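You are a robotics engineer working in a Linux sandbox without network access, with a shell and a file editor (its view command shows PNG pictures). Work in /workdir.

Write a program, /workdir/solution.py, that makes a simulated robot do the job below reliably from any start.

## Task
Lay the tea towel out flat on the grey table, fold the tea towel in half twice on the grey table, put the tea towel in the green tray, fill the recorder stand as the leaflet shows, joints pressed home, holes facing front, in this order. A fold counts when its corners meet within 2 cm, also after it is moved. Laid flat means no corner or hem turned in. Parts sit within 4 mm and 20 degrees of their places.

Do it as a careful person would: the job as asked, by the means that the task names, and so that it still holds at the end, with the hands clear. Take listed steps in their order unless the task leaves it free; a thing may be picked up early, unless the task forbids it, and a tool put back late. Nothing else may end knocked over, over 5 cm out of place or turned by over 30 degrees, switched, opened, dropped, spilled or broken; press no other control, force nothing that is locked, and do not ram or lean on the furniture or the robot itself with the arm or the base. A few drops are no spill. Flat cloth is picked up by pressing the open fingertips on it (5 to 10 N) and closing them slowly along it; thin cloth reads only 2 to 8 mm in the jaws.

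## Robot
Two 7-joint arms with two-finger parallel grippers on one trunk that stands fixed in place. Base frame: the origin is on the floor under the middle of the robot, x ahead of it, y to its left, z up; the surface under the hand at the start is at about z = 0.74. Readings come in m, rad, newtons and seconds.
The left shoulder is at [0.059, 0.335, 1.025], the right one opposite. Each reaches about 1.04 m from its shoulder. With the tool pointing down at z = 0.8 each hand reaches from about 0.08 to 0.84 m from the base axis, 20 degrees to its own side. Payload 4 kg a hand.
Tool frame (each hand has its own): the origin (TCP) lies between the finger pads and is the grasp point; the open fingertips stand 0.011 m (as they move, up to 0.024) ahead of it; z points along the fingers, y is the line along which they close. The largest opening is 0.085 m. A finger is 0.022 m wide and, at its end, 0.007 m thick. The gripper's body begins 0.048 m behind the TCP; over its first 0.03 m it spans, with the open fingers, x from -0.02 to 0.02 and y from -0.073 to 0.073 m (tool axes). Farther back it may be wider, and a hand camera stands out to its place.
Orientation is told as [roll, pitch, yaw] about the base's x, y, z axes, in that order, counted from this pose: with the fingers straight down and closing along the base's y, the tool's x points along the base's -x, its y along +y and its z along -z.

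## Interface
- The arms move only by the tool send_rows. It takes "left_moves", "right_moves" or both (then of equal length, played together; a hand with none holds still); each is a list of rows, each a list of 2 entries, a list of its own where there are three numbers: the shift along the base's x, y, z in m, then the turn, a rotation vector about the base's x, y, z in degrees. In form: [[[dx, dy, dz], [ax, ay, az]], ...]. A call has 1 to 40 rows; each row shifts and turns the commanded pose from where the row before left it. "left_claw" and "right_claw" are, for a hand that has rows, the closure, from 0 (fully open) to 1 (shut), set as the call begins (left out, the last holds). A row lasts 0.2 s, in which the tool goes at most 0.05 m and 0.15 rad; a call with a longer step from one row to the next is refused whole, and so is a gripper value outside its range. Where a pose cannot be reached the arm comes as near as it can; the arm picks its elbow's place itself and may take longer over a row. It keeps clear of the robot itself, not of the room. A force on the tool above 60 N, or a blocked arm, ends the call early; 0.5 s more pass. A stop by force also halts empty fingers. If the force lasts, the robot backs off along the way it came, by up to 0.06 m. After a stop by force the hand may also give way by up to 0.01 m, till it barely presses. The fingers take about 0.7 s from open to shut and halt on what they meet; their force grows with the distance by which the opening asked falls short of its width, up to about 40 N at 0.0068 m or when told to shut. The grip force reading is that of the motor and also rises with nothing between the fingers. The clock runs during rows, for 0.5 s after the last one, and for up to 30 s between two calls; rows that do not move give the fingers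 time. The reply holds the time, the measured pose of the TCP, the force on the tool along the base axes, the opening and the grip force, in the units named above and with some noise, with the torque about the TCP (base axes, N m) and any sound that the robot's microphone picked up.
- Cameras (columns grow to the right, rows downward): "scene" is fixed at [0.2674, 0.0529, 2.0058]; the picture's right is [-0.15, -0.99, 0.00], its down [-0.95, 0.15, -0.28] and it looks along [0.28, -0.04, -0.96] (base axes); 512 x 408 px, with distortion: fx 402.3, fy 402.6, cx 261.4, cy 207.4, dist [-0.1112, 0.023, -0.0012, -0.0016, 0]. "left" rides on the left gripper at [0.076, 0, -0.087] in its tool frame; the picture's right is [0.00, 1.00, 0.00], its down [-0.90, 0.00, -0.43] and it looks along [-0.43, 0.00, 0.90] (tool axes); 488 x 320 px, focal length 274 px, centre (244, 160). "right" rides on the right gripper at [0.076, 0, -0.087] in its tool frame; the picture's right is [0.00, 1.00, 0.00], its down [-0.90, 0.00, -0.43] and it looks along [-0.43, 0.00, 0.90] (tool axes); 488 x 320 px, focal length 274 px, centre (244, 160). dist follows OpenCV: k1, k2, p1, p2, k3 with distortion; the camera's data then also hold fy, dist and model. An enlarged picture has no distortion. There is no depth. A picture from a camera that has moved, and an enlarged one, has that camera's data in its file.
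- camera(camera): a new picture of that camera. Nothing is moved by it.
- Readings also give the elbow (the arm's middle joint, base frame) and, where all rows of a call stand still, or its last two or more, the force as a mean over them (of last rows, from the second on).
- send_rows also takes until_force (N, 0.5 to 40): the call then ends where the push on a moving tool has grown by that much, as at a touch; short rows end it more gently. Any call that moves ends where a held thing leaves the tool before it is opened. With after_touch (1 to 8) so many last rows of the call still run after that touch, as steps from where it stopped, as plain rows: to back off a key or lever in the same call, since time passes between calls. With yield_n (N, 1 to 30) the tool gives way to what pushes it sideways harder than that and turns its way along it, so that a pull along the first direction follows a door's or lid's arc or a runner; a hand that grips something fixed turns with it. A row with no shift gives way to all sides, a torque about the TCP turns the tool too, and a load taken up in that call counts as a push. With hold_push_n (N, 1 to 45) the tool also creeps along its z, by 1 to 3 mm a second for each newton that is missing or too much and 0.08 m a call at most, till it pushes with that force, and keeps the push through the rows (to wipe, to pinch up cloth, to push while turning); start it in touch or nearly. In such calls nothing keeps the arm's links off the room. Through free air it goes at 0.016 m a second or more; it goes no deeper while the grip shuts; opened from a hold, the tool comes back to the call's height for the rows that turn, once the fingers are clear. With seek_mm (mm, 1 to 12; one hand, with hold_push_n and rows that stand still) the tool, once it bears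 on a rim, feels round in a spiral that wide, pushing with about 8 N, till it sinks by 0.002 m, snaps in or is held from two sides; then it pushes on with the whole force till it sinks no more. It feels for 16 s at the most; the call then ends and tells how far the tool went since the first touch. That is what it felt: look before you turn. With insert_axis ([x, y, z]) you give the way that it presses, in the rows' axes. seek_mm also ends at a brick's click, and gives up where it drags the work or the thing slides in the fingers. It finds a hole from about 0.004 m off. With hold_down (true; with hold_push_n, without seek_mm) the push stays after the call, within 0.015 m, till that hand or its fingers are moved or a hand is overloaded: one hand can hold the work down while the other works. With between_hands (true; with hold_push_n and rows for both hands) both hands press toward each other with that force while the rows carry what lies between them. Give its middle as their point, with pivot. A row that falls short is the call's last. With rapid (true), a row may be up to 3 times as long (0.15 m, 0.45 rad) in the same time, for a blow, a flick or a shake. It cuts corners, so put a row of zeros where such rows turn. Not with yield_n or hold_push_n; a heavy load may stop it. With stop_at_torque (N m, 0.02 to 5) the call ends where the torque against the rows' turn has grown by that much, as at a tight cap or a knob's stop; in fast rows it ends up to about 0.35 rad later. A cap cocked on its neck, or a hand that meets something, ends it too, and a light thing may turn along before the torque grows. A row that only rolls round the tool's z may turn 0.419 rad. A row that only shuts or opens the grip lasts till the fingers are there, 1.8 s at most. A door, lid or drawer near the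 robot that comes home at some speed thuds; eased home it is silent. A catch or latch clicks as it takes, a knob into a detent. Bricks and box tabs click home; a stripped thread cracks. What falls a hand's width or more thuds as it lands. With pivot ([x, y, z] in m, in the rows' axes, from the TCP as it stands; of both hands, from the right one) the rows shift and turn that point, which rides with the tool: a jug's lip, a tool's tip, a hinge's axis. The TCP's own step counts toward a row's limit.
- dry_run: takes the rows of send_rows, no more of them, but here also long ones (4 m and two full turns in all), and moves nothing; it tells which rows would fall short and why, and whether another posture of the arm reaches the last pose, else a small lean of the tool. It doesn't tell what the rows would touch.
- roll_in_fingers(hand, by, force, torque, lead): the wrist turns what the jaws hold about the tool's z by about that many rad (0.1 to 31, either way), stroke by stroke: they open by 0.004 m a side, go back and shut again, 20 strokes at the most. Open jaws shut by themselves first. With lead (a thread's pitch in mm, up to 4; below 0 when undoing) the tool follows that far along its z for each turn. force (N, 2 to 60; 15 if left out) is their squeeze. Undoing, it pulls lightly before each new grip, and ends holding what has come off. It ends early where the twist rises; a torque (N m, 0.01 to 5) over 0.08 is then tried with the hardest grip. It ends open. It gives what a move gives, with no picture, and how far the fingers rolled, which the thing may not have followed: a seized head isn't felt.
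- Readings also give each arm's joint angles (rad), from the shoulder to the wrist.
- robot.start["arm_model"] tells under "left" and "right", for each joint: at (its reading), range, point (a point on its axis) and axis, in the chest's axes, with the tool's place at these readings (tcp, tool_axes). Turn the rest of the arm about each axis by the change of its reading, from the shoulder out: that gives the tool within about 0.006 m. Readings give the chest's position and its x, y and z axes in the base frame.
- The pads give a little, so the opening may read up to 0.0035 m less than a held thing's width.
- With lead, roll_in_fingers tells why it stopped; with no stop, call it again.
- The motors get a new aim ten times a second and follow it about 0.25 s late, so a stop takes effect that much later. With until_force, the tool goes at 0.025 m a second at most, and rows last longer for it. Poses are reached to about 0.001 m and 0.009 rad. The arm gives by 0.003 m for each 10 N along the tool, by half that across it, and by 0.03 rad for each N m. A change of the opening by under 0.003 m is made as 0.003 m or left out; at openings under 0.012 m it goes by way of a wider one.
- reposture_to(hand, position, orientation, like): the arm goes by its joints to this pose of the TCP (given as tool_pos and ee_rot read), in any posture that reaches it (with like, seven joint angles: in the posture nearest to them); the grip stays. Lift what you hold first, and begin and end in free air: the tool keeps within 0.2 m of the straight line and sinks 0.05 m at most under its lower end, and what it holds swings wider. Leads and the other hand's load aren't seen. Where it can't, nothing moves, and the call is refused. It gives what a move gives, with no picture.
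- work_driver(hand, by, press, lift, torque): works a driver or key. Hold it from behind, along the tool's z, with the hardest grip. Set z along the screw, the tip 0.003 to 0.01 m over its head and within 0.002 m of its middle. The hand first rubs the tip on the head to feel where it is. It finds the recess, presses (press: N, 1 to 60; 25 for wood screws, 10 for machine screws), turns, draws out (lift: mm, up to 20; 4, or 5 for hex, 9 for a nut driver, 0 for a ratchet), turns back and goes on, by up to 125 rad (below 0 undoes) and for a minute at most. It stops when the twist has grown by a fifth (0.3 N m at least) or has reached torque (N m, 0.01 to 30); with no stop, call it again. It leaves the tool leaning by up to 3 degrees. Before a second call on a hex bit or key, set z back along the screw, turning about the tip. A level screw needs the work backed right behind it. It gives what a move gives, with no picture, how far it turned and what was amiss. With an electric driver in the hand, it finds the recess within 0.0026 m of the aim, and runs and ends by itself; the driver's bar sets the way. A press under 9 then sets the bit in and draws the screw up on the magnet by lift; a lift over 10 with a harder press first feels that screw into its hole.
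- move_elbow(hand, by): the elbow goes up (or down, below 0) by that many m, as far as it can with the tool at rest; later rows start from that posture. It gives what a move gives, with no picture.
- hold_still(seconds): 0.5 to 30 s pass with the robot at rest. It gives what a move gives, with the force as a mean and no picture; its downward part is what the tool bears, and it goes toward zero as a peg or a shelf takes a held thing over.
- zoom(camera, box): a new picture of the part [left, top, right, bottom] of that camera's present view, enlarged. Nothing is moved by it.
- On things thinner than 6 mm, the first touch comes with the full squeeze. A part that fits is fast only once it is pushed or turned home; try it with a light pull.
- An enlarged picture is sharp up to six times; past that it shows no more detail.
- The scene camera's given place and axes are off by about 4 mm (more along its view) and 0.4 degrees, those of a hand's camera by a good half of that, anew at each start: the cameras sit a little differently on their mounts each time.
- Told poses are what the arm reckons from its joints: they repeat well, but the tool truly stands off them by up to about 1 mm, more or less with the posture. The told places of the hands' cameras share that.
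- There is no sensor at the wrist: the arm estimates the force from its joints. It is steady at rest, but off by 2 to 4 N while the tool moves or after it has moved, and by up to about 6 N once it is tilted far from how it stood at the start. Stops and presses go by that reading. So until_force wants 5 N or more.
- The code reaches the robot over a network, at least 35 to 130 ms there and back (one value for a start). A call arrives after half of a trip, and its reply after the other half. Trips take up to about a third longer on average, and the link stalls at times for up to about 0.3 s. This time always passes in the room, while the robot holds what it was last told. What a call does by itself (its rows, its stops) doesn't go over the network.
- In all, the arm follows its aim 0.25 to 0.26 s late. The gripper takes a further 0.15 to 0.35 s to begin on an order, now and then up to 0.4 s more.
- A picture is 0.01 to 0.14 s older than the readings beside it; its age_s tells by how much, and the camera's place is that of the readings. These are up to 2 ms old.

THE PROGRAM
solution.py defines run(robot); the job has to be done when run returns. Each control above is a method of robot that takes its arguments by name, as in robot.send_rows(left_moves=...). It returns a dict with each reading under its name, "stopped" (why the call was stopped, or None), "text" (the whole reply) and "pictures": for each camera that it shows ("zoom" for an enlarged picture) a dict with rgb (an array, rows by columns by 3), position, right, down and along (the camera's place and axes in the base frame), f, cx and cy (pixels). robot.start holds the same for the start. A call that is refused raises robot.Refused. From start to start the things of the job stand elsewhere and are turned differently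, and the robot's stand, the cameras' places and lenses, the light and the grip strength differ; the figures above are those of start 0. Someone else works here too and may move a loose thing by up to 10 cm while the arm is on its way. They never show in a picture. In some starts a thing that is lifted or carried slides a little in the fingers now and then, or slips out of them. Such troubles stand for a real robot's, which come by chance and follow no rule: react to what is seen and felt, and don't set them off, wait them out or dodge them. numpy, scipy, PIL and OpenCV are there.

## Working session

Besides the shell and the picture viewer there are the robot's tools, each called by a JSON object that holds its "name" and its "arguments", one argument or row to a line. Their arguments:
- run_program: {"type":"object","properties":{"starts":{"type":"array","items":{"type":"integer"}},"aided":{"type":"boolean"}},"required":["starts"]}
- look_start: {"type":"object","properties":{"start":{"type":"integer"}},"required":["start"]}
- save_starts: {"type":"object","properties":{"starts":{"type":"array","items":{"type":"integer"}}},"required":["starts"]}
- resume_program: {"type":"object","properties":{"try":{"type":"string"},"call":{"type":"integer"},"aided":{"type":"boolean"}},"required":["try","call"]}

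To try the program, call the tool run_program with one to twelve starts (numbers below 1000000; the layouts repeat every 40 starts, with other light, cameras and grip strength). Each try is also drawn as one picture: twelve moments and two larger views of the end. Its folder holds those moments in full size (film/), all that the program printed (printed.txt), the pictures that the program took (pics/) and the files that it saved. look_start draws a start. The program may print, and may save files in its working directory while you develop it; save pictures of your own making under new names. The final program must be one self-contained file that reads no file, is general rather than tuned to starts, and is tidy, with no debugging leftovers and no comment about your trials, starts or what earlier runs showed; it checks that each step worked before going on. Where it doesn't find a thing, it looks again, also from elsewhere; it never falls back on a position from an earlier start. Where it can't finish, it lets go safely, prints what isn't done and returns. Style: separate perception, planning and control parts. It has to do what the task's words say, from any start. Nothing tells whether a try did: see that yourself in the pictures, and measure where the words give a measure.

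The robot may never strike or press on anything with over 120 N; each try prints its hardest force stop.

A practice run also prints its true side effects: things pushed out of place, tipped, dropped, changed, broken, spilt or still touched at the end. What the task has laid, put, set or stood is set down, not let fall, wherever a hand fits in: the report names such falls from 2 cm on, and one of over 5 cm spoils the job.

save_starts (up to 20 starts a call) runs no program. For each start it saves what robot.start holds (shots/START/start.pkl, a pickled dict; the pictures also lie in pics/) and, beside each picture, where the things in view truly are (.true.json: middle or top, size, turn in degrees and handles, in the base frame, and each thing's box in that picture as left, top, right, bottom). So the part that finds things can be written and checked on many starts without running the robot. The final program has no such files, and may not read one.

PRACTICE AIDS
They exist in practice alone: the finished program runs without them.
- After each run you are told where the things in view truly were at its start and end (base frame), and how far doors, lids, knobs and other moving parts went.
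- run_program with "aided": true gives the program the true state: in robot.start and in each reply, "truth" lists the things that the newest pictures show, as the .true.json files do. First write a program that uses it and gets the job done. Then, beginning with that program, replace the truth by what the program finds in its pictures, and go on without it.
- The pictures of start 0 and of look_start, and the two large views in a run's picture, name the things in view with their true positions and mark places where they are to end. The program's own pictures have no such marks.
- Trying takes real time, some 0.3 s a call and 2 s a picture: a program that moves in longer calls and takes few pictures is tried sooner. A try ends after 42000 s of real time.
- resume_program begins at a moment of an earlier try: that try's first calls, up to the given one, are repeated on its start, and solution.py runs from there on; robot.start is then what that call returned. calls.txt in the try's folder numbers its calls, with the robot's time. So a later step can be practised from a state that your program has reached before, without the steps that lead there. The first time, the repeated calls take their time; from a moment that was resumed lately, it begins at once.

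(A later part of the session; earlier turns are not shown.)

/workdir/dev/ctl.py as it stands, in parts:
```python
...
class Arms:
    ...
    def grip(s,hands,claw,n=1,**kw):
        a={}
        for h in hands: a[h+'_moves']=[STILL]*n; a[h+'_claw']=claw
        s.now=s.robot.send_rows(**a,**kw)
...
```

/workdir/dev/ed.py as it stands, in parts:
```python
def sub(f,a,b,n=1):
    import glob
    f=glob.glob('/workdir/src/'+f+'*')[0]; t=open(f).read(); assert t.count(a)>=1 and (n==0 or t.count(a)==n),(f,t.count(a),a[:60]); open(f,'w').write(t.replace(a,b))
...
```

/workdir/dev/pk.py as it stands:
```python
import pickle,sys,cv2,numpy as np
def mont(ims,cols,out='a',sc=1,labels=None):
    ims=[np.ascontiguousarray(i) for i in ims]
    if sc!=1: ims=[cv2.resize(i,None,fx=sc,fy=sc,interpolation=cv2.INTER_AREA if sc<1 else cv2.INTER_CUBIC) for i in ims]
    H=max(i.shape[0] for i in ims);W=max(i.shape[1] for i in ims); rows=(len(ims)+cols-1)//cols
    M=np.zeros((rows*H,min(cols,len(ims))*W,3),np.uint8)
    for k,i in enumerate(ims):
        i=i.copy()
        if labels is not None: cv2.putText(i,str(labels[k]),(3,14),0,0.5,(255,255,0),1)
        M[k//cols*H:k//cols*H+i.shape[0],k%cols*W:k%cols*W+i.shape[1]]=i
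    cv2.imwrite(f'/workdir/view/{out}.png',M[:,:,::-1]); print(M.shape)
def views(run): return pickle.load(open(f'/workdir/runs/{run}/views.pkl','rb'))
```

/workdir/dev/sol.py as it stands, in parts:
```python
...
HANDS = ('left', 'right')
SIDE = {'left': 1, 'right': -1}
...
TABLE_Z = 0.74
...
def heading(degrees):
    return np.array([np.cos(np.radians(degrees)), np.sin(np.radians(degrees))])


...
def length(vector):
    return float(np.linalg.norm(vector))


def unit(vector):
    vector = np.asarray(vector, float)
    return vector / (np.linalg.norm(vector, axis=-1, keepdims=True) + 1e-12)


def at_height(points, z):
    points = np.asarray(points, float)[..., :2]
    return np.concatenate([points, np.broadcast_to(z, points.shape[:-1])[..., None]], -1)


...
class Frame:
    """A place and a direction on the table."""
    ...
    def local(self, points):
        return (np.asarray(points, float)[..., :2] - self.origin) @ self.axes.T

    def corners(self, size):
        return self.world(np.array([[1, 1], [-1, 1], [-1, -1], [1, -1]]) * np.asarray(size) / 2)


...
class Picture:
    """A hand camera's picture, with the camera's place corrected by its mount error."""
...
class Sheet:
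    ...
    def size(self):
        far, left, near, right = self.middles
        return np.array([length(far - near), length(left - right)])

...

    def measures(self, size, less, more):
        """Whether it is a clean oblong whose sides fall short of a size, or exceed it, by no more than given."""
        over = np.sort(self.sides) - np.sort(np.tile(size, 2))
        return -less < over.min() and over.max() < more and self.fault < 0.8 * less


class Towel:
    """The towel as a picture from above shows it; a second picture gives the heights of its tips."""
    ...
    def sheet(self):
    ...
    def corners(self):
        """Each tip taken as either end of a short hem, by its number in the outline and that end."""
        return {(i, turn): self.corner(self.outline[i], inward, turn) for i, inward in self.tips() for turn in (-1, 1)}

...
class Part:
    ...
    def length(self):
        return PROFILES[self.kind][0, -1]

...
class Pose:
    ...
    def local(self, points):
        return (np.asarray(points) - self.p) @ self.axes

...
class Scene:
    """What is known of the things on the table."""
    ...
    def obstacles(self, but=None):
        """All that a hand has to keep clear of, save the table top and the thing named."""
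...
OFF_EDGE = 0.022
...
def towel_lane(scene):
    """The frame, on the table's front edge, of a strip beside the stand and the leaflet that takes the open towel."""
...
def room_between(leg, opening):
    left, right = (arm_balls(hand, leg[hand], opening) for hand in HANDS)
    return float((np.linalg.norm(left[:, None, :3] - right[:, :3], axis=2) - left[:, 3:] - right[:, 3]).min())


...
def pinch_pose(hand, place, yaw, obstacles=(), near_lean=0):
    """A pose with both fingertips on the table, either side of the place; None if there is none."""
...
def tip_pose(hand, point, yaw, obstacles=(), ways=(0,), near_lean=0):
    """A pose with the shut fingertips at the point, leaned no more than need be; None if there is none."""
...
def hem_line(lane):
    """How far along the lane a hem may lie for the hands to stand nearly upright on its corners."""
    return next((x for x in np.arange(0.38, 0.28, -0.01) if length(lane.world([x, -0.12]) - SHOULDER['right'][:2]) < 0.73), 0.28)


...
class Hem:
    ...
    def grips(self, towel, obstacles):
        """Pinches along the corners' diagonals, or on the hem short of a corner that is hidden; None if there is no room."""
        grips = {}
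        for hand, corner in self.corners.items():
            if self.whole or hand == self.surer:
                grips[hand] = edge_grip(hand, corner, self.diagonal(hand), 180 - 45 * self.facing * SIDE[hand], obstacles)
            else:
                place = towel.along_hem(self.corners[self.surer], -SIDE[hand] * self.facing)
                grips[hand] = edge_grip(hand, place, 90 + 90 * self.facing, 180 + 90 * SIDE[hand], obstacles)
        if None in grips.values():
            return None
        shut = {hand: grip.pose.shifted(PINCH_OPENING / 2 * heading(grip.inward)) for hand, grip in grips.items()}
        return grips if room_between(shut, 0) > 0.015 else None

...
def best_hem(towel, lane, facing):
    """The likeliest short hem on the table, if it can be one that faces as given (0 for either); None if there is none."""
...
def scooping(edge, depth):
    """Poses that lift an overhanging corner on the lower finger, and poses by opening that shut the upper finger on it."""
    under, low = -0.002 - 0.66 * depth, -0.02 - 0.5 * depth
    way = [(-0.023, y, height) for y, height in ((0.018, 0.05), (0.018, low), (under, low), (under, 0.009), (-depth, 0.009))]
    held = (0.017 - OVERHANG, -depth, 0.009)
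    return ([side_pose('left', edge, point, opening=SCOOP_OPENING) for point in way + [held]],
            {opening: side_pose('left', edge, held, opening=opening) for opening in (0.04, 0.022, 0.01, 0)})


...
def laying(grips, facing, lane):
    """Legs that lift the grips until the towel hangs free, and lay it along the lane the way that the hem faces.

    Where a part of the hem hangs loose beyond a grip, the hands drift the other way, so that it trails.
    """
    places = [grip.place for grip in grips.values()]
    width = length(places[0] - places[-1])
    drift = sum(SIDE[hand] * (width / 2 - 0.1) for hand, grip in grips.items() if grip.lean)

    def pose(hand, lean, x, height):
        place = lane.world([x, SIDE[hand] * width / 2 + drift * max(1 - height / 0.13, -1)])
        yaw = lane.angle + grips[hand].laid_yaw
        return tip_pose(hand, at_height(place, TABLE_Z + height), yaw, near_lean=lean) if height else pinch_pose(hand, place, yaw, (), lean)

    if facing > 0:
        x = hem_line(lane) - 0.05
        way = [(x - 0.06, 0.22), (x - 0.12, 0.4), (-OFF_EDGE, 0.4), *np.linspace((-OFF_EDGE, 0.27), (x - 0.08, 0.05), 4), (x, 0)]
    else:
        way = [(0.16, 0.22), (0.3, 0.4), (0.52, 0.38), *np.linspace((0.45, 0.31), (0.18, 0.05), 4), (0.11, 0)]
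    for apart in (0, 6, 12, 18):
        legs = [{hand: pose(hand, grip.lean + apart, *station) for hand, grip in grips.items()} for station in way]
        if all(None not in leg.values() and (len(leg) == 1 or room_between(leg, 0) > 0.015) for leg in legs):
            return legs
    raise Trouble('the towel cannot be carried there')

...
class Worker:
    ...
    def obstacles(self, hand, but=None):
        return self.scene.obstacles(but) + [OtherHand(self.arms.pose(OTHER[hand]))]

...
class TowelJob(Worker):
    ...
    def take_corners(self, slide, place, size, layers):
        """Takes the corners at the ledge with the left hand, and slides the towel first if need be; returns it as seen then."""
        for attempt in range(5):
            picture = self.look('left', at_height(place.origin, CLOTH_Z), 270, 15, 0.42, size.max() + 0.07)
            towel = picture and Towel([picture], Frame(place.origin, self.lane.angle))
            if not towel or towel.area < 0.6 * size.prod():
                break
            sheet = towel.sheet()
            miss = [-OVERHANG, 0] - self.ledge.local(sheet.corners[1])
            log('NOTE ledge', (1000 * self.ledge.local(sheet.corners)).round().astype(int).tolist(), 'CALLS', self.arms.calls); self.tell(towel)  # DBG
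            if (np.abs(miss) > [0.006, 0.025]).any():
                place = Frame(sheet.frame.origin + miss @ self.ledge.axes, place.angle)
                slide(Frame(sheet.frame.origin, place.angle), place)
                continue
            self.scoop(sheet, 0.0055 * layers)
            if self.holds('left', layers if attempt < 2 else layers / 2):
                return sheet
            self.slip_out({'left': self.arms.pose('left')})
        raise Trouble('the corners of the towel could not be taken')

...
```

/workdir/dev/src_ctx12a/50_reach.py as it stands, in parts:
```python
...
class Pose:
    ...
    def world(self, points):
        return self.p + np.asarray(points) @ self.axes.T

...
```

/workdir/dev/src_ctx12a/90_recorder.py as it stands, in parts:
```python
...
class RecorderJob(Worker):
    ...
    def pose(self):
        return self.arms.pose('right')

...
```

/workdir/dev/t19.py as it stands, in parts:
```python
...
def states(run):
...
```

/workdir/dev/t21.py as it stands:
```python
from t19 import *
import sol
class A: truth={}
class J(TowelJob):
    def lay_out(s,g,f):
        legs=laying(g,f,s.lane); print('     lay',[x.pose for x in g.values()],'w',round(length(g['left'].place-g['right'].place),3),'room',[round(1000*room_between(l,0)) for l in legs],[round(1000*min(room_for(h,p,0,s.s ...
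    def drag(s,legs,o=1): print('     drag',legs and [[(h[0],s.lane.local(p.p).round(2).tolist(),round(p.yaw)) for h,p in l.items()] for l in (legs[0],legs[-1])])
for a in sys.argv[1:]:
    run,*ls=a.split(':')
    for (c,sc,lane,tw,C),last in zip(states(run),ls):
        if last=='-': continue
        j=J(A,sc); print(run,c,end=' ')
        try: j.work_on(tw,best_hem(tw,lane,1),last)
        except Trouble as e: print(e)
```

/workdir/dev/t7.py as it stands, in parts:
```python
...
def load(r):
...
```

View /workdir/view/a.png

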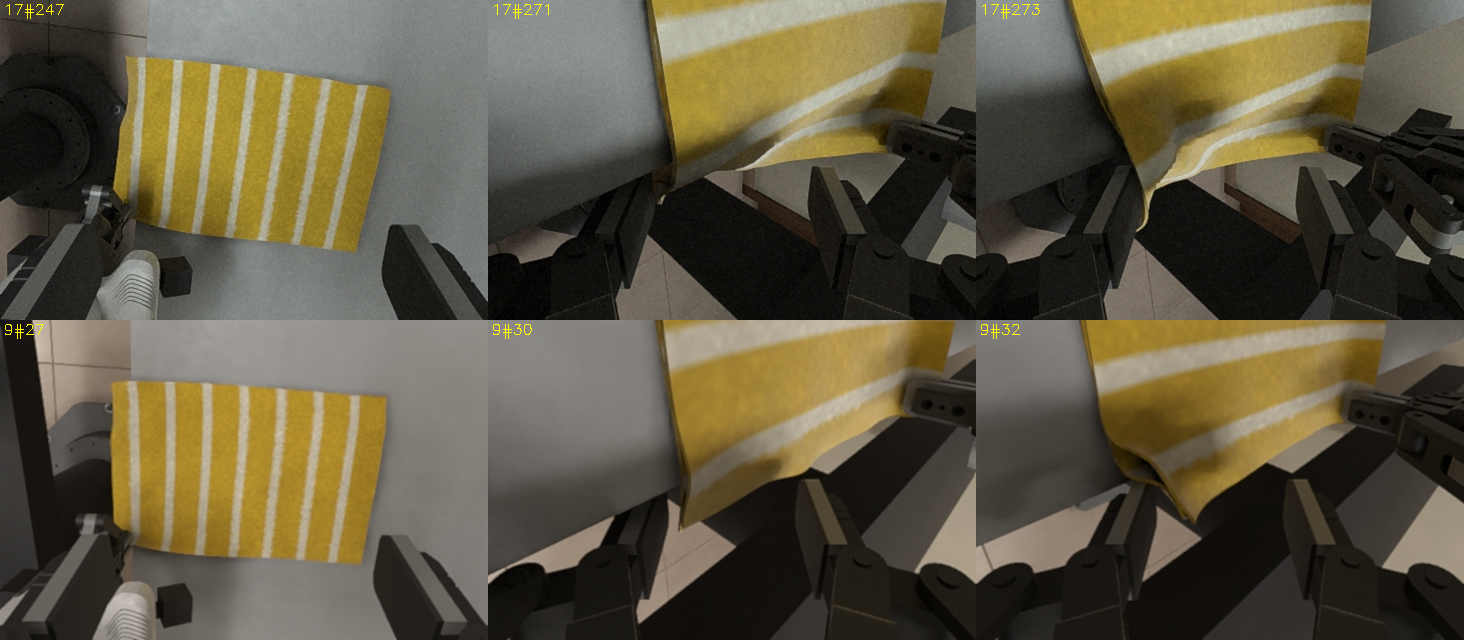

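```bash
cd /workdir/dev && cat > t22.py <<'E'
from t19 import *
class A: truth={}
for run,i in (('073_start9',1),('089_start25',1),('089_start17',2)):
    c,sc,lane,tw,C=list(states(run))[i]
    hem=best_hem(tw,lane,1); grips=hem.grips(tw,sc.obstacles())
    places=[g.place for g in grips.values()]; width=length(places[0]-places[1]); print(run,width,lane)
    x=hem_line(lane)-.05
    way = [(x - 0.06, 0.22), (x - 0.12, 0.4), (-OFF_EDGE, 0.4), *np.linspace((-OFF_EDGE, 0.27), (x - 0.08, 0.05), 4), (x, 0)]
    for apart in (0,6,12):
        out=[]
        for x_,h in way:
            leg={}
            for hand in HANDS:
                place=lane.world([x_,SIDE[hand]*width/2]); yaw=lane.angle+grips[hand].laid_yaw
                leg[hand]=tip_pose(hand,at_height(place,TABLE_Z+h),yaw,near_lean=apart) if h else pinch_pose(hand,place,yaw,(),apart)
            out.append(None if None in leg.values() else (round(1000*room_between(leg,0)),[p.lean.round().astype(int).tolist() for p in leg.values()]))
        print(apart,out)
E
python t22.py; cat ../src/50_reach.py | sed -n 1,175p
```

```text
073_start9 0.16061763878848073 Frame(origin=array([0.28298199, 0.16501172]), angle=np.float64(-4.0))
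0 [(-9, [[0, 0], [0, 0]]), (7, [[0, 0], [6, 6]]), (-9, [[0, 0], [0, 0]]), (-9, [[0, 0], [0, 0]]), (-9, [[0, 0], [0, 0]]), (-9, [[0, 0], [0, 0]]), (-9, [[0, 0], [0, 0]]), (-9, [[0, 0], [0, 0]])]
6 [(-24, [[-4, 5], [-3, -3]]), (5, [[-4, 5], [6, 6]]), (-23, [[-4, 5], [-4, -2]]), (-27, [[-4, 5], [-5, -4]]), (-27, [[-4, 5], [-5, -4]]), (-27, [[-4, 5], [-5, -4]]), (-27, [[-4, 5], [-5, -4]]), (-24, [[-4, 5], [-5, -4]])]
12 [(-21, [[-8, 9], [-3, -3]]), (3, [[-4, 8], [5, 6]]), (-27, [[-8, 9], [-7, -2]]), (-37, [[-8, 9], [-9, -8]]), (-37, [[-8, 9], [-9, -8]]), (-37, [[-8, 9], [-9, -8]]), (-37, [[-8, 9], [-9, -8]]), (-25, [[-8, 9], [-5, -4]])]
089_start25 0.158775259132904 Frame(origin=array([0.23019359, 0.24797932]), angle=np.float64(6.5))
0 [(-8, [[0, 0], [1, 2]]), (20, [[0, 0], [8, 12]]), (-11, [[0, 0], [0, 0]]), (-11, [[0, 0], [0, 0]]), (-11, [[0, 0], [0, 0]]), (-11, [[0, 0], [0, 0]]), (-11, [[0, 0], [0, 0]]), (-9, [[0, 0], [1, 2]])]
6 [(-12, [[-5, 4], [1, 2]]), (19, [[-5, 4], [7, 12]]), (-15, [[-5, 4], [-2, 1]]), (-29, [[-5, 4], [-4, -5]]), (-29, [[-5, 4], [-4, -5]]), (-29, [[-5, 4], [-4, -5]]), (-29, [[-5, 4], [-4, -5]]), (-12, [[-5, 4], [1, 2]])]
12 [(-7, [[-9, 7], [1, 2]]), (23, [[-9, 7], [7, 12]]), (-13, [[-9, 7], [-4, 2]]), (-37, [[-9, 7], [-7, -9]]), (-37, [[-9, 7], [-7, -9]]), (-37, [[-9, 7], [-7, -9]]), (-31, [[-9, 7], [-5, -6]]), (-8, [[-9, 7], [1, 2]])]
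089_start17 0.08930678248969538 Frame(origin=array([0.43520173, 0.06305705]), angle=np.float64(-7.0))
0 [(-25, [[0, 0], [3, 2]]), (-9, [[7, -3], [10, 6]]), (-21, [[0, 0], [0, 0]]), (-21, [[0, 0], [0, 0]]), (-21, [[0, 0], [0, 0]]), (-21, [[0, 0], [0, 0]]), (-21, [[0, 0], [0, 0]]), (-22, [[0, -2], [3, 2]])]
6 [(-17, [[-1, -6], [4, 1]]), (-6, [[5, -8], [10, 6]]), (-13, [[-1, -6], [-2, -1]]), (-10, [[-1, -6], [-5, -4]]), (-10, [[-1, -6], [-5, -4]]), (-10, [[-1, -6], [-5, -4]]), (-10, [[-1, -6], [-5, -4]]), (-16, [[-1, -6], [3, 2]])]
12 [(-10, [[-1, -12], [5, 0]]), (-2, [[2, -14], [11, 5]]), (-2, [[-1, -12], [-2, 0]]), (-6, [[-1, -12], [-9, -7]]), (-6, [[-1, -12], [-9, -7]]), (-6, [[-1, -12], [-9, -7]]), (-3, [[-1, -12], [-6, -5]]), (-6, [[-1, -12], [3, 2]])]

# ============================================================================
# Planning
# ============================================================================

SHOULDER = {'left': np.array([0.06, 0.335, 1.025]), 'right': np.array([0.06, -0.335, 1.025])}
UPPER_ARM, FOREARM, WRIST_TO_TCP = 0.421, 0.314, 0.31
WIDEST = 0.0853
CAMERA_IN_TOOL = np.array([0.076, 0.0, -0.087])
CAMERA_TILT = 25.5
DOWN_AXES = np.diag([-1.0, 1.0, -1.0])


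def lean_matrix(lean):
    return turned([lean[1], -lean[0], 0], 1)


class Pose:
    """A tool pose: turned by `yaw` about the vertical, then tipped so that the fingers point toward `lean`.

    The length of `lean` is the angle from straight down. At yaw 180 the camera is on the far side.
    """

    def __init__(self, p, yaw=180.0, lean=(0, 0)):
        self.p, self.yaw, self.lean = np.array(p, float), float(yaw), np.array(lean, float)
        self.axes = lean_matrix(self.lean) @ turned(UP, self.yaw) @ DOWN_AXES

    @staticmethod
    def of(p, axes, near_yaw=180.0):
        lean = unit(axes[:2, 2]) * np.degrees(np.arccos(np.clip(-axes[2, 2], -1, 1)))
        upright = lean_matrix(lean).T @ axes @ DOWN_AXES
        return Pose(p, near_yaw + wrap(bearing(upright[:, 0]) - near_yaw), lean)

    def shifted(self, by):
        return Pose(self.p + (at_height(by, 0.0) if len(by) == 2 else by), self.yaw, self.lean)

    def at_z(self, z):
        return Pose(at_height(self.p, z), self.yaw, self.lean)

    def backed(self, by):
        return self.shifted(-by * self.axes[:, 2])

    def toward(self, other, t):
        return Pose(self.p + t * (other.p - self.p), self.yaw + t * (other.yaw - self.yaw),
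                    self.lean + t * (other.lean - self.lean))

    def turn_to(self, other):
        return abs(other.yaw - self.yaw) + length(other.lean - self.lean)

    def world(self, points):
        return self.p + np.asarray(points) @ self.axes.T

    def local(self, points):
        return (np.asarray(points) - self.p) @ self.axes

    def __repr__(s): return f'<{np.round(s.p, 4).tolist()} y{s.yaw:.0f} l{length(s.lean):.0f}@{bearing(s.lean):.0f}>'  # DBG


def middle_yaw(hand, pose):
    """The yaw at which the last wrist joint is in the middle of its range."""
    return 180 + bearing(pose.backed(WRIST_TO_TCP).p - SHOULDER[hand])


def wrist_span(hand, pose):
    return length(pose.backed(WRIST_TO_TCP).p - SHOULDER[hand])


def forearm_to(wrist):
    """The direction of the forearm, elbow up, for a wrist that far from its shoulder."""
    span, along = length(wrist), unit(wrist)
    foot = (UPPER_ARM ** 2 - FOREARM ** 2 + span ** 2) / (2 * span)
    return unit((span - foot) * along - np.sqrt(UPPER_ARM ** 2 - foot ** 2) * unit(UP - along[2] * along))


def in_reach(hand, pose, twist=158):
    """Whether the arm gets to the pose elbow up, with room in its joints.

    The wrist has to stay bent downward: where it straightens, the elbow swings out sideways.
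    """
    wrist = pose.p - WRIST_TO_TCP * pose.axes[:, 2] - SHOULDER[hand]
    near_trunk = wrist[0] < 0.08 + 0.1 * max(0, -SIDE[hand] * wrist[1])
    if near_trunk or not 0.31 < length(wrist) < 0.71 or abs(pose.yaw - 180 - bearing(wrist)) > twist:
        return False
    forearm, outward = forearm_to(wrist), at_height(unit(wrist[:2]), 0.0)
    under = forearm[2] * outward - (forearm @ outward) * UP
    return forearm @ pose.axes[:, 2] > np.cos(np.radians(108)) and under @ pose.axes[:, 2] > 0.2


def eased(hand, pose, way=None, most=50):
    """The pose, leaned no more than the arm needs: along `way`, else along the line from the shoulder."""
    way = unit((pose.p - SHOULDER[hand])[:2]) if way is None else way
    options = (Pose(pose.p, pose.yaw, pose.lean + way * lean) for lean in sorted(range(-most, most + 1, 2), key=abs))
    return next((option for option in options if in_reach(hand, option, twist=np.inf)), None)


def unwound(hand, pose):
    """The same pose with its yaw inside the last joint's range."""
    middle = middle_yaw(hand, pose)
    return Pose(pose.p, middle + wrap(pose.yaw - middle), pose.lean)


def eye(target, yaw, tilt, distance):
    """The pose whose camera looks at the target along `yaw`, `tilt` away from straight down."""
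    pose = Pose(np.zeros(3), yaw, heading(yaw) * (tilt - CAMERA_TILT))
    sight = lean_matrix(heading(yaw) * tilt) @ -UP
    return pose.shifted(np.asarray(target) - sight * distance - pose.world(CAMERA_IN_TOOL))


def finger_reach(opening):
    """How far the fingertips stand ahead of the TCP."""
    return np.sqrt(0.0571 ** 2 - (opening / 2 - 0.0051) ** 2) - 0.032


def hand_balls(opening):
    """Balls (x, y, z, radius in the tool frame) that fill the fingers, the gripper, the camera and the wrist."""
    inner, tip = opening / 2, finger_reach(opening)
    links = [((inner + 0.0035, tip - 0.0035), (inner + 0.008, tip - 0.04), 0.011, 0.004),
             ((inner + 0.008, tip - 0.04), (inner + 0.0255, tip - 0.051), 0.0135, 0.007),
             ((inner + 0.0255, tip - 0.051), (0.062, -0.08), 0.0135, 0.007),
             ((inner + 0.008, tip - 0.046), (0.0132, -0.077), 0.0195, 0.007)]
    balls = [(x, side * y, z, radius) for start, end, half_width, radius in links for y, z in np.linspace(start, end, 5)
             for x in np.linspace(radius - half_width, half_width - radius, 3) for side in (1, -1)]
    balls += [(0, y, -0.1, 0.034) for y in (-0.012, 0.012)] + [(0, 0, z, 0.046) for z in np.arange(-0.33, -0.12, 0.025)]
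    balls += [(x, y, -0.102, 0.02) for x in (-0.038, 0.055, 0.08) for y in (-0.012, 0.012)]
    return np.array(balls)


def placed(balls, pose):
    return np.column_stack([pose.world(balls[:, :3]), balls[:, 3]])


@dataclass(eq=False)
class Block:
    """An upright box to keep clear of."""
    frame: Frame
    size: np.ndarray
    top: float

    def distance(self, points):
        return outside(*(np.abs(self.frame.local(points)) - np.asarray(self.size) / 2).T, points[:, 2] - self.top)


class Tent(Block):
    """A folded card that stands on its two long edges."""

    def distance(self, points):
        x, y = np.abs(self.frame.local(points)).T
        slope = unit([self.top - TABLE_Z, self.size[0] / 2])
        return outside(x * slope[0] + (points[:, 2] - self.top) * slope[1] - 0.01, y - self.size[1] / 2 - 0.01,
                       points[:, 2] - self.top)


class OtherHand:
    """The hand that stays where it is, with the margin that the robot keeps from it."""

    def __init__(self, pose):
        self.balls = placed(np.array([(0, 0, z, 0.085) for z in np.arange(-0.33, 0, 0.05)] + [(0.06, 0, -0.1, 0.07)]), pose)

    def distance(self, points):
        return (np.linalg.norm(points[:, None] - self.balls[:, :3], axis=2) - self.balls[:, 3]).min(1)


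def clearance(balls, obstacles):
    return min((float((thing.distance(balls[:, :3]) - balls[:, 3]).min()) for thing in obstacles), default=1.0)


def room_blocks(table):
    """The walls behind and to the right of the table, and the robot's own stand."""
    return [Block(Frame(table.world([TABLE_SIZE[0] / 2 + 0.5, 0]), table.angle), (1, 4), 3),
            Block(Frame(table.world([0, -TABLE_SIZE[1] / 2 - 0.5]), table.angle), (4, 1), 3),
            Block(Frame(np.zeros(2), 0), (0.35, 0.94), 0.75)]


class Chain:
    """An arm's joints, for foreseeing where its elbow goes."""
```

```bash
cd /workdir/dev && cat t19.py | head -30; cat > t23.py <<'E'
from t19 import *
import pickle
for run,call,st in (('089_start17',247,'089_start17'),('078_start9',27,'073_start9'),('077_start9',None,'073_start9')):
    V=pickle.load(open(f'../runs/{run}/views.pkl','rb'))
    m,g,fr=pickle.load(open(f'../runs/{st}/state.pkl','rb')); sc=Scene(*[Frame(*f) for f in fr]); lane=towel_lane(sc)
    if call is None: print([(v['call'],v['hand']) for v in V]); continue
    v=next(v for v in V if v['call']==call); P=Picture(v,v['mount'],v['grey']); C=np.array(v['truth']['tea towel']['own_corners'])
    tw=Towel([P],Frame(C[:,:2].mean(0)-[0,.1],lane.angle)); s=tw.sheet()
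    print(run,(1000*lane.local(s.corners)).round(1).tolist(),(1000*lane.local(C)).round(1).tolist())
    o=lane.local(tw.outline); y0=lane.local(s.corners[0])[1]
    print([round(1000*o[abs(o[:,1]-y)<.002][:,0].max()) for y in y0-np.arange(.005,.19,.02)],[round(1000*o[abs(o[:,1]-y)<.002][:,0].min()) for y in y0-np.arange(.005,.19,.02)])
E
python t23.py
```

```text
import sys,re; sys.path.insert(0,'/workdir/dev')
from pk import *
from sol import *
def states(run):
    V=views(run); L=open(f'/workdir/runs/{run}/log.txt').read().splitlines(); 
    fr=pickle.load(open(sorted(__import__('glob').glob('/workdir/runs/*_'+run.split('_')[1]+'/state.pkl'))[-1],'rb'))[2]; sc=Scene(*[Frame(*f) for f in fr[:5]]); sc.tray=tray_berth(sc.table); lane=towel_lane(sc)
    for l in L:
        if l.strip().startswith('#'): n=int(l.split()[0][1:])
        if l.startswith('SEE'): c=n+1
        if l.startswith('HEM'):
            i=next(i for i,v in enumerate(V) if v['call']==c); P,A=(Picture(v,v['mount'],v['grey']) for v in V[i:i+2]); T=V[i]['truth'].get('tea towel')
            yield c,sc,lane,Towel([P],Frame(np.array(T['centre'][:2]),lane.angle),A if V[i+1]['call']<=c+2 else None),np.array(T['own_corners'])
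if __name__=='__main__':
  for run in sys.argv[1:]:
    for c,sc,lane,tw,C in states(run):
        who=lambda k:'%d@%d s%.2f f%.2f'%(np.linalg.norm(C[:,:2]-k.tip,axis=1).argmin(),1000*np.linalg.norm(C[:,:2]-k.tip,axis=1).min(),k.sharp,k.free)
        print(run[9:],c,' || '.join('%.2f %s, %s c%d a%d'%(m,who(b),who(a),1000*length(a.tip-b.tip),wrap(bearing(b.tip-a.tip)-90-lane.angle)) for m,a,b in sorted(tw.hems(),key=lambda h:-h[0])[:3]).replace('0.','.'))
089_start17 [[270.4, 172.3], [-13.0, 173.5], [-25.1, -19.7], [268.6, -22.3]] [[268.0, 170.9], [-22.1, 170.5], [-23.1, 170.4], [263.8, 172.4]]
[267, 269, 270, 270, 270, 270, 269, 269, 268, 268] [-17, -14, -13, -15, -22, -23, -25, -27, -19, -18]
078_start9 [[275.2, 131.5], [-23.4, 129.7], [-19.7, -63.4], [271.5, -62.4]] [[268.6, 130.0], [-20.8, 125.8], [-24.8, 125.6], [270.5, 132.2]]
[271, 274, 275, 275, 275, 275, 274, 270, 271, 273] [-20, -20, -20, -24, -23, -25, -25, -24, -13, 5]
[(2, 'left'), (12, 'left'), (13, 'right'), (27, 'left'), (30, 'left'), (32, 'left'), (37, 'left'), (40, 'scene'), (43, 'scene'), (46, 'scene'), (47, 'left'), (48, 'right')]
```

```bash
cd /workdir && cat dev/ed.py && python - <<'E'
import sys; sys.path.insert(0,'dev')
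from ed import *
sub('60','''    under, low = -0.002 - 0.66 * depth, -0.02 - 0.5 * depth
    way = [(-0.023, y, height)''','''    under, low = -0.002 - 0.66 * depth, -0.028
    way = [(-0.02, y, height)''')
sub('60','''    for apart in (0, 6, 12, 18):
        legs = [{hand: pose(hand, grip.lean + apart, *station) for hand, grip in grips.items()} for station in way]
        if all(None not in leg.values() and (len(leg) == 1 or room_between(leg, 0) > 0.015) for leg in legs):''','''    for apart in (0, 4, 8, 12, 18):
        leans = {hand: grip.lean - apart * SIDE[hand] * np.sign(heading(grip.laid_yaw)[1]) for hand, grip in grips.items()}
        legs = [{hand: pose(hand, lean, *station) for hand, lean in leans.items()} for station in way]
        if all(None not in leg.values() and (len(leg) == 1 or room_between(leg, 0) > 0) for leg in legs):''')
sub('60','room_between(shut, 0) > 0.015','room_between(shut, 0) > 0.003')
sub('30','''    def measures(self''','''    def unbent(self, depth):
        """The sheet with its near side, which droops, where it would be if it were level."""
        far, near = self.corners[[0, 3]], self.corners[[1, 2]]
        return replace(self, corners=np.array([far[0], *(far + depth * unit(near - far)), far[1]]))

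    def measures(self''')
sub('80','''            sheet = towel.sheet()
            miss''','''            sheet = towel.sheet().unbent(1.015 * size[1])
            miss''')
E
python dev/build.py && cd dev && python t21.py 073_start9::straightened 089_start25::straightened; cat ../src/90_recorder.py
```

```text
def sub(f,a,b,n=1):
    import glob
    f=glob.glob('/workdir/src/'+f+'*')[0]; t=open(f).read(); assert t.count(a)>=1 and (n==0 or t.count(a)==n),(f,t.count(a),a[:60]); open(f,'w').write(t.replace(a,b))
def between(f,a,b,new):
    import glob
    f=glob.glob('/workdir/src/'+f+'*')[0]; t=open(f).read(); i=t.index(a); j=t.index(b,i+1) if b else len(t); open(f,'w').write(t[:i]+new+t[j:])
073_start9 37 HEM 1  True x 0.3 64 [(-36, 0.72), (124, 0.85)] False off []
     drag [[('l', [0.21, 0.03], 279), ('r', [0.39, -0.05], 190)], [('l', [0.31, 0.13], 176), ('r', [0.31, -0.13], 176)]]
073_start9 48 HEM 1 straightened True x 0.33 -1 [(232, 0.86), (105, 0.56)] True off []
     lay [<[0.5955, 0.2451, 0.769] y142 l0@180>, <[0.5853, 0.039, 0.769] y195 l0@-180>] w 0.161 room [3, 10, 3, 3, 3, 3, 3, 1] [212, 329, 285, 291, 267, 207, 144, 110]
089_start25 37 HEM 1  True x 0.38 75 [(-2, 0.41), (152, 0.87)] False off []
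     drag [[('l', [0.29, -0.06], 311), ('r', [0.46, -0.11], 211)], [('l', [0.33, 0.13], 186), ('r', [0.33, -0.13], 186)]]
089_start25 50 HEM 1 straightened True x 0.36 -10 [(228, 0.72), (99, 0.45)] True off []
     lay [<[0.5687, 0.3702, 0.769] y138 l0@180>, <[0.5718, 0.1671, 0.769] y189 l4@9>] w 0.159 room [14, 26, 14, 14, 14, 14, 14, 10] [259, 366, 347, 289, 234, 215, 144, 83]

PECKS = [np.zeros(2)] + [reach * heading(angle) for reach, count in ((0.0015, 6), (0.003, 12))
                         for angle in np.arange(count) * 360 / count]
BELOW = {'middle': 'foot', 'head': 'middle'}
FIRST_PUSH = {'rod': 6, 'foot': 40, 'middle': 16, 'head': 16}
SEEN = 0.3


class RecorderJob(Worker):
    """Fills the stand with the right hand, in the leaflet's order; the left hand only looks on."""

    def __init__(self, arms, scene):
        super().__init__(arms, scene)
        self.hold = None

    @property
    def pose(self):
        return self.arms.pose('right')

    @property
    def held(self):
        part, pose = self.hold
        return carried(part, pose, self.pose)

    def run(self):
        """Returns what is left undone."""
        self.survey_board()
        undone = {}
        for key in LEAFLET_ORDER:
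            try:
                if self.hold:
                    raise Trouble('the hand is not free')
                if (BELOW.get(key[0]), key[1]) in undone:
                    raise Trouble('the joint below it is missing')
                self.fit(key)
            except Trouble as trouble:
                undone[key] = f'the {key[1]} {key[0]} is not in the stand ({trouble})'
        return list(undone.values())

    def views_round(self, place, distance):
        pictures = (self.look('right', at_height(place, TABLE_Z + 0.06), yaw, 30, distance) for yaw in (325, 250, 110, 35))
        return [picture for picture in pictures if picture]

    def survey_board(self):
        """Finds the board anew, and all loose parts on and about it."""
        pictures = self.views_round(self.scene.board.origin, 0.38)
        self.arms.tune('right', pictures)
        pictures = [self.arms.tuned('right', picture.data) for picture in pictures]
        self.scene.board = find_board(pictures, self.scene.table) or self.scene.board
        grid = Grid(self.scene.board, (0.56, 0.44), 0.003)
        self.scene.loose = {key: part for key, part in self.scene.loose.items()
                            if box_distance(*grid.frame.local(part.middle), (0.4, 0.3)) > 0}
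        for key in sorted(LEAFLET_ORDER, key=lambda key: -PROFILES[key[0]][0, -1]):
            if key not in self.scene.fitted and key not in self.scene.loose:
                self.note(key, self.scene.search(pictures, key, grid))

    def note(self, key, part):
        self.scene.loose.pop(key, None)
        if part:
            self.scene.loose[key] = part

    def seek(self, key):
        """Looks for a part that is not where it was last seen: about the board, then all over the table."""
        self.survey_board()
        for place in (self.scene.stand.origin, self.scene.table.world([-0.08, 0.12])):
            if key not in self.scene.loose:
                self.note(key, self.scene.search(self.views_round(place, 0.42), key, Grid(Frame(place, 0), (0.6, 0.7), 0.003)))
        if key not in self.scene.loose:
            raise Trouble('it was not found')

    def look_on(self, *view):
        """The left hand's picture, in a list that is empty if there is no place to look from."""
        picture = None
        with contextlib.suppress(Trouble):
            picture = self.look('left', *view)
        self.travel('left', REST['left'])
        return [picture] if picture else []

    def from_aside(self, part):
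        return self.look_on(part.middle, self.scene.stand.angle + 280, 55, 0.36, part.length + 0.05)

    def find_stand_again(self):
        pictures = self.look_on(at_height(self.scene.stand.origin, STAND_TOP_Z), 280, 40, 0.5) + [self.arms.picture('right')]
        self.scene.stand = find_stand(pictures, self.scene.table) or self.scene.stand

    def fit(self, key):
        """Brings one part onto its seat, by way of new grips if it lies or faces the wrong way."""
        last = Trouble('no grip on it suits its seat')
        for _ in range(7):
            try:
                log('FIT', key)  # DBG
                part = self.inspect(key)
                transfer = plan_next_move(self.scene, part, self.pose.yaw)
                if transfer is None:
                    part = self.inspect(self.neighbour(part))
                    transfer = plan_next_move(self.scene, part, self.pose.yaw, to_seat=False)
                log('plan', transfer)  # DBG
                if transfer is None:
                    raise Trouble('there is no room to take it')
                self.take(part, transfer)
                if transfer.seats:
                    return self.seat(transfer)
                self.set_down(transfer)
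            except Trouble as trouble:
                log('TROUBLE', trouble)  # DBG
                last = trouble
                self.recover()
        raise last

    def neighbour(self, part):
        """The loose part that most hems this one in."""
        apart = {key: part.distance(other.base[None])[0] for key, other in self.scene.loose.items() if other is not part}
        if min(apart.values(), default=1) > 0.15:
            raise Trouble('there is no room to take it')
        return min(apart, key=apart.get)

    def recover(self):
        """Backs off and sets down what the hand still holds."""
        raised = eased('right', self.pose.shifted(0.06 * UP), most=10)
        if raised and raised.p[2] < 1.15:
            self.arms.move({'right': raised})
        if self.hold and self.arms.gap('right') > 0.004:
            spots = free_spots(self.scene, self.held, lying=self.held.axis[2] < 0.5)
            transfer = plan_putting(self.scene, self.held, self.pose, spots)
            if transfer is None:
                raise Trouble('there is no room to set it down')
            self.set_down(transfer)
        elif self.hold:
            self.note((self.held.kind, self.held.colour), None)
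        self.hold = None

    def inspect(self, key):
        """Looks closely at a loose part, from one side after another till its holes show."""
        if key not in self.scene.loose:
            self.seek(key)
        part, pictures = self.scene.loose[key], []
        first = bearing(part.axis) + 60 if not part.upright else self.scene.board.angle if part.front is None else bearing(-part.front)
        yaws = [first + turn for turn in (0, 120, 240, 180, 60, 300)]
        while yaws:
            picture = self.look('right', part.at(0.55 * part.length), yaws.pop(0), 40, 0.2 + part.length / 2,
                                part.length + 0.02, self.scene.parts(key))
            if picture is None:
                continue
            pictures.append(picture)
            part = refitted(pictures, part, 0.002, *((0.0002, 1 if part.kind == 'rod' else 0.1) if part.upright else (0.001, 2)))
            log('inspect', part, agreement([picture], [part], 'base'), self.true(key))  # DBG
            if agreement(pictures, [part], 'base') < SEEN:
                if len(pictures) == 1:
                    continue
                self.note(key, None)
                raise Trouble('it is not where it was seen')
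            if part.kind == 'rod' or not part.upright:
                yaws = yaws if len(pictures) == 1 else []
                continue
            front = hole_direction(picture, part)
            if front is not None:
                settled = part.front is not None or abs(wrap(bearing(front) - bearing(picture.position - part.base))) < 50
                part, yaws = replace(part, front=front), [] if settled else [bearing(-front)]
        self.note(key, part)
        return part

    def take(self, part, transfer):
        """Checks from just above that the part is still there, grips it and lifts it off its peg."""
        key = part.kind, part.colour
        self.travel('right', transfer.take.shifted(0.075 * UP), hand_balls(transfer.opening), key, opening=transfer.opening)
        picture = self.arms.close_up('right', part.middle, 0.14)
        fit = agreement([picture], [refitted([picture], part, 0.001, 0.0002, 0.1)], 'base')
        log('hover', fit, refitted([picture], part, 0.001, 0.0002, 0.1), self.true(key))  # DBG
        if fit < SEEN / 2:
            self.note(key, None)
            raise Trouble('it has been moved')
        if self.arms.move({'right': transfer.take}, step=0.015) or not self.arms.arrived({'right': transfer.take}):
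            raise Trouble('the fingers met something')
        self.arms.stay(['right'], opening=0)
        axis = unit(part.axis - (part.axis @ self.pose.axes[:, 1]) * self.pose.axes[:, 1])
        grip = part.at((self.pose.p - part.base) @ part.axis)
        centred = part.moved(-self.pose.local(grip)[1] * self.pose.axes[:, 1],
                             Rotation.align_vectors([axis], [part.axis])[0].as_matrix(), grip)
        self.hold = centred, self.pose
        self.check_hold()
        self.arms.go({'right': self.pose.shifted(0.045 * UP)}, step=0.012)
        self.check_hold()

    def check_hold(self):
        if self.arms.gap('right') < 0.004:
            raise Trouble('it is not in the fingers')

    def carry(self, transfer):
        self.travel('right', hover_pose(transfer), loaded_balls(self.pose, self.held), (self.held.kind, self.held.colour))
        self.check_hold()

    def look_at_held(self, seat):
        """Sees how the part sits in the fingers; returns the hand's own pictures."""
        aside = self.from_aside(self.held)
        pictures = [self.arms.picture('right'), self.arms.close_up('right', (self.held.base + seat.base) / 2, 0.11)]
        self.check_hold()
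        end_on = length(np.cross(pictures[0].position - self.held.base, self.held.axis)) < 0.035
        if aside or not end_on:
            part, fit = refitted_in_hand(aside if end_on else pictures, aside, self.held, self.pose.p, self.pose.axes)
            log('in hand', self.pose.local(part.base) - self.pose.local(self.held.base), fit, len(aside), part, self.true((part.kind, part.colour)))  # DBG
            if fit > SEEN:
                self.hold = part, self.pose
        return pictures

    def poise(self, target, above):
        """Holds the part in line with the target, a little above it."""
        goal = target.moved(above * UP)
        pose = bringing(self.pose, self.held, goal, self.pose.yaw)
        self.arms.go({'right': pose.shifted(0.004 * UP)}, {'right': pose}, step=0.015)
        for _ in range(3):
            miss = (goal.base - self.held.base)[:2]
            if length(miss) > 0.0005:
                self.arms.move({'right': self.pose.shifted(miss)})

    def push_down(self, by, force, step=0.003):
        """Lowers the hand by so much at most; returns whether it met that force."""
        return bool(self.arms.move({'right': self.pose.shifted(-by * UP)}, step=step, until_force=force))

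    def release(self, opening):
        self.arms.stay(['right'], opening=opening)
        self.hold = None
        self.arms.go({'right': self.pose.shifted(0.04 * UP)}, {'right': eased('right', self.pose.shifted(0.075 * UP))}, step=0.02)

    def set_down(self, transfer):
        """Stands or lays the held part on the table."""
        self.carry(transfer)
        target = replace(transfer.target, front=None)
        self.poise(target, 0.012)
        self.push_down(0.03, 6, 0.002)
        self.note((target.kind, target.colour), replace(target, base=at_height(self.held.base, target.base[2]), front=self.held.front))
        self.arms.stay(['right'], opening=transfer.opening + 0.01)
        self.arms.move({'right': self.pose.backed(0.04)}, step=0.02)
        self.release(transfer.opening + 0.01)

    def bring_to_stand(self, transfer):
        """Carries the part above its seat, and after the stand if that has been moved; returns the seat."""
        key = self.held.kind, self.held.colour
        for _ in range(3):
            self.carry(transfer)
            pictures = self.look_at_held(transfer.target)
            stand, fit = refitted_stand(pictures, self.scene.stand)
            log('stand', stand, fit, self.arms.truth.get('recorder stand', {}).get('centre'))  # DBG
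            if fit > SEEN:
                self.scene.stand = stand
                seat = self.scene.seat(*key)
                return replace(seat, base=socket_place(pictures[-1], seat.base)) if seat.kind == 'rod' else seat
            self.find_stand_again()
            transfer = plan_putting(self.scene, self.held, self.pose, [self.scene.seat(*key)])
            if transfer is None:
                break
        raise Trouble('the stand has been moved')

    def seat(self, transfer):
        """Sets the held part on its seat, presses it home and checks that it is there."""
        seat = self.bring_to_stand(transfer)
        rod, depth = seat.kind == 'rod', FIT_DEPTH[seat.kind]
        short = lambda: self.held.base[2] - seat.base[2]
        self.arms.heard = ''
        for peck in PECKS:
            self.poise(seat.moved(at_height(peck, 0.0)), depth + 0.004)
            met = self.push_down(short() + 0.016, FIRST_PUSH[seat.kind])
            self.check_hold()
            log('short', short())  # DBG
            if not met and self.arms.force('right')[2] < 8:
                raise Trouble('its seat was not felt')
            if short() < depth - (0.008 if rod else 0.003):
                break
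        else:
            raise Trouble('it did not go in')
        if seat.kind in BELOW and 'snap' not in self.arms.heard:
            self.push_down(short() + 0.018, 40, 0.002)
            log('short', short())  # DBG
        self.release(transfer.opening)
        self.note((seat.kind, seat.colour), None)
        if self.height_over(seat) > 0.004 or (seat.kind in BELOW and 'snap' not in self.arms.heard):
            self.press_home(seat)
        self.scene.fitted.append((seat.kind, seat.colour))

    def height_over(self, seat):
        """How far above its seat a part stands that has just been let go."""
        pictures = [self.arms.close_up('right', seat.middle, 0.14), *self.from_aside(seat)]
        found = refitted_on_seat(pictures, seat, FIT_DEPTH[seat.kind])
        marks = [agreement(own, [found], 'base') for own in (pictures, pictures[:1], pictures[-1:])]
        log('seated', found, found.base[2] - seat.base[2], np.array(marks), self.true((seat.kind, seat.colour)))  # DBG
        if max(marks) < SEEN * (1.7 if seat.kind == 'rod' else 1):
            raise Trouble('it is not on its seat')
        return found.base[2] - seat.base[2]

    def press_home(self, seat):
        """Presses on the part's top with the shut fingertips, harder than the grip could."""
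        log('PRESS')  # DBG
        self.arms.go({'right': Pose(seat.top + (TIP_AHEAD + FIT_DEPTH[seat.kind] + 0.01) * UP, self.pose.yaw, self.pose.lean)
                      .shifted(-TIP_AHEAD * self.pose.axes[:2, 2])})
        self.arms.stay(['right'], opening=0)
        self.push_down(FIT_DEPTH[seat.kind] + 0.04, 6 if seat.kind == 'rod' else 40, 0.0025)
        self.release(WIDEST)

    def true(self, key):  # DBG
        t = self.arms.truth.get('cleaning rod' if key[0] == 'rod' else f'{key[1]} {key[0]} joint')  # DBG
        return t and ('T', t['centre'], t['tilt'], wrap(t['yaw'] - 90))  # DBG
```

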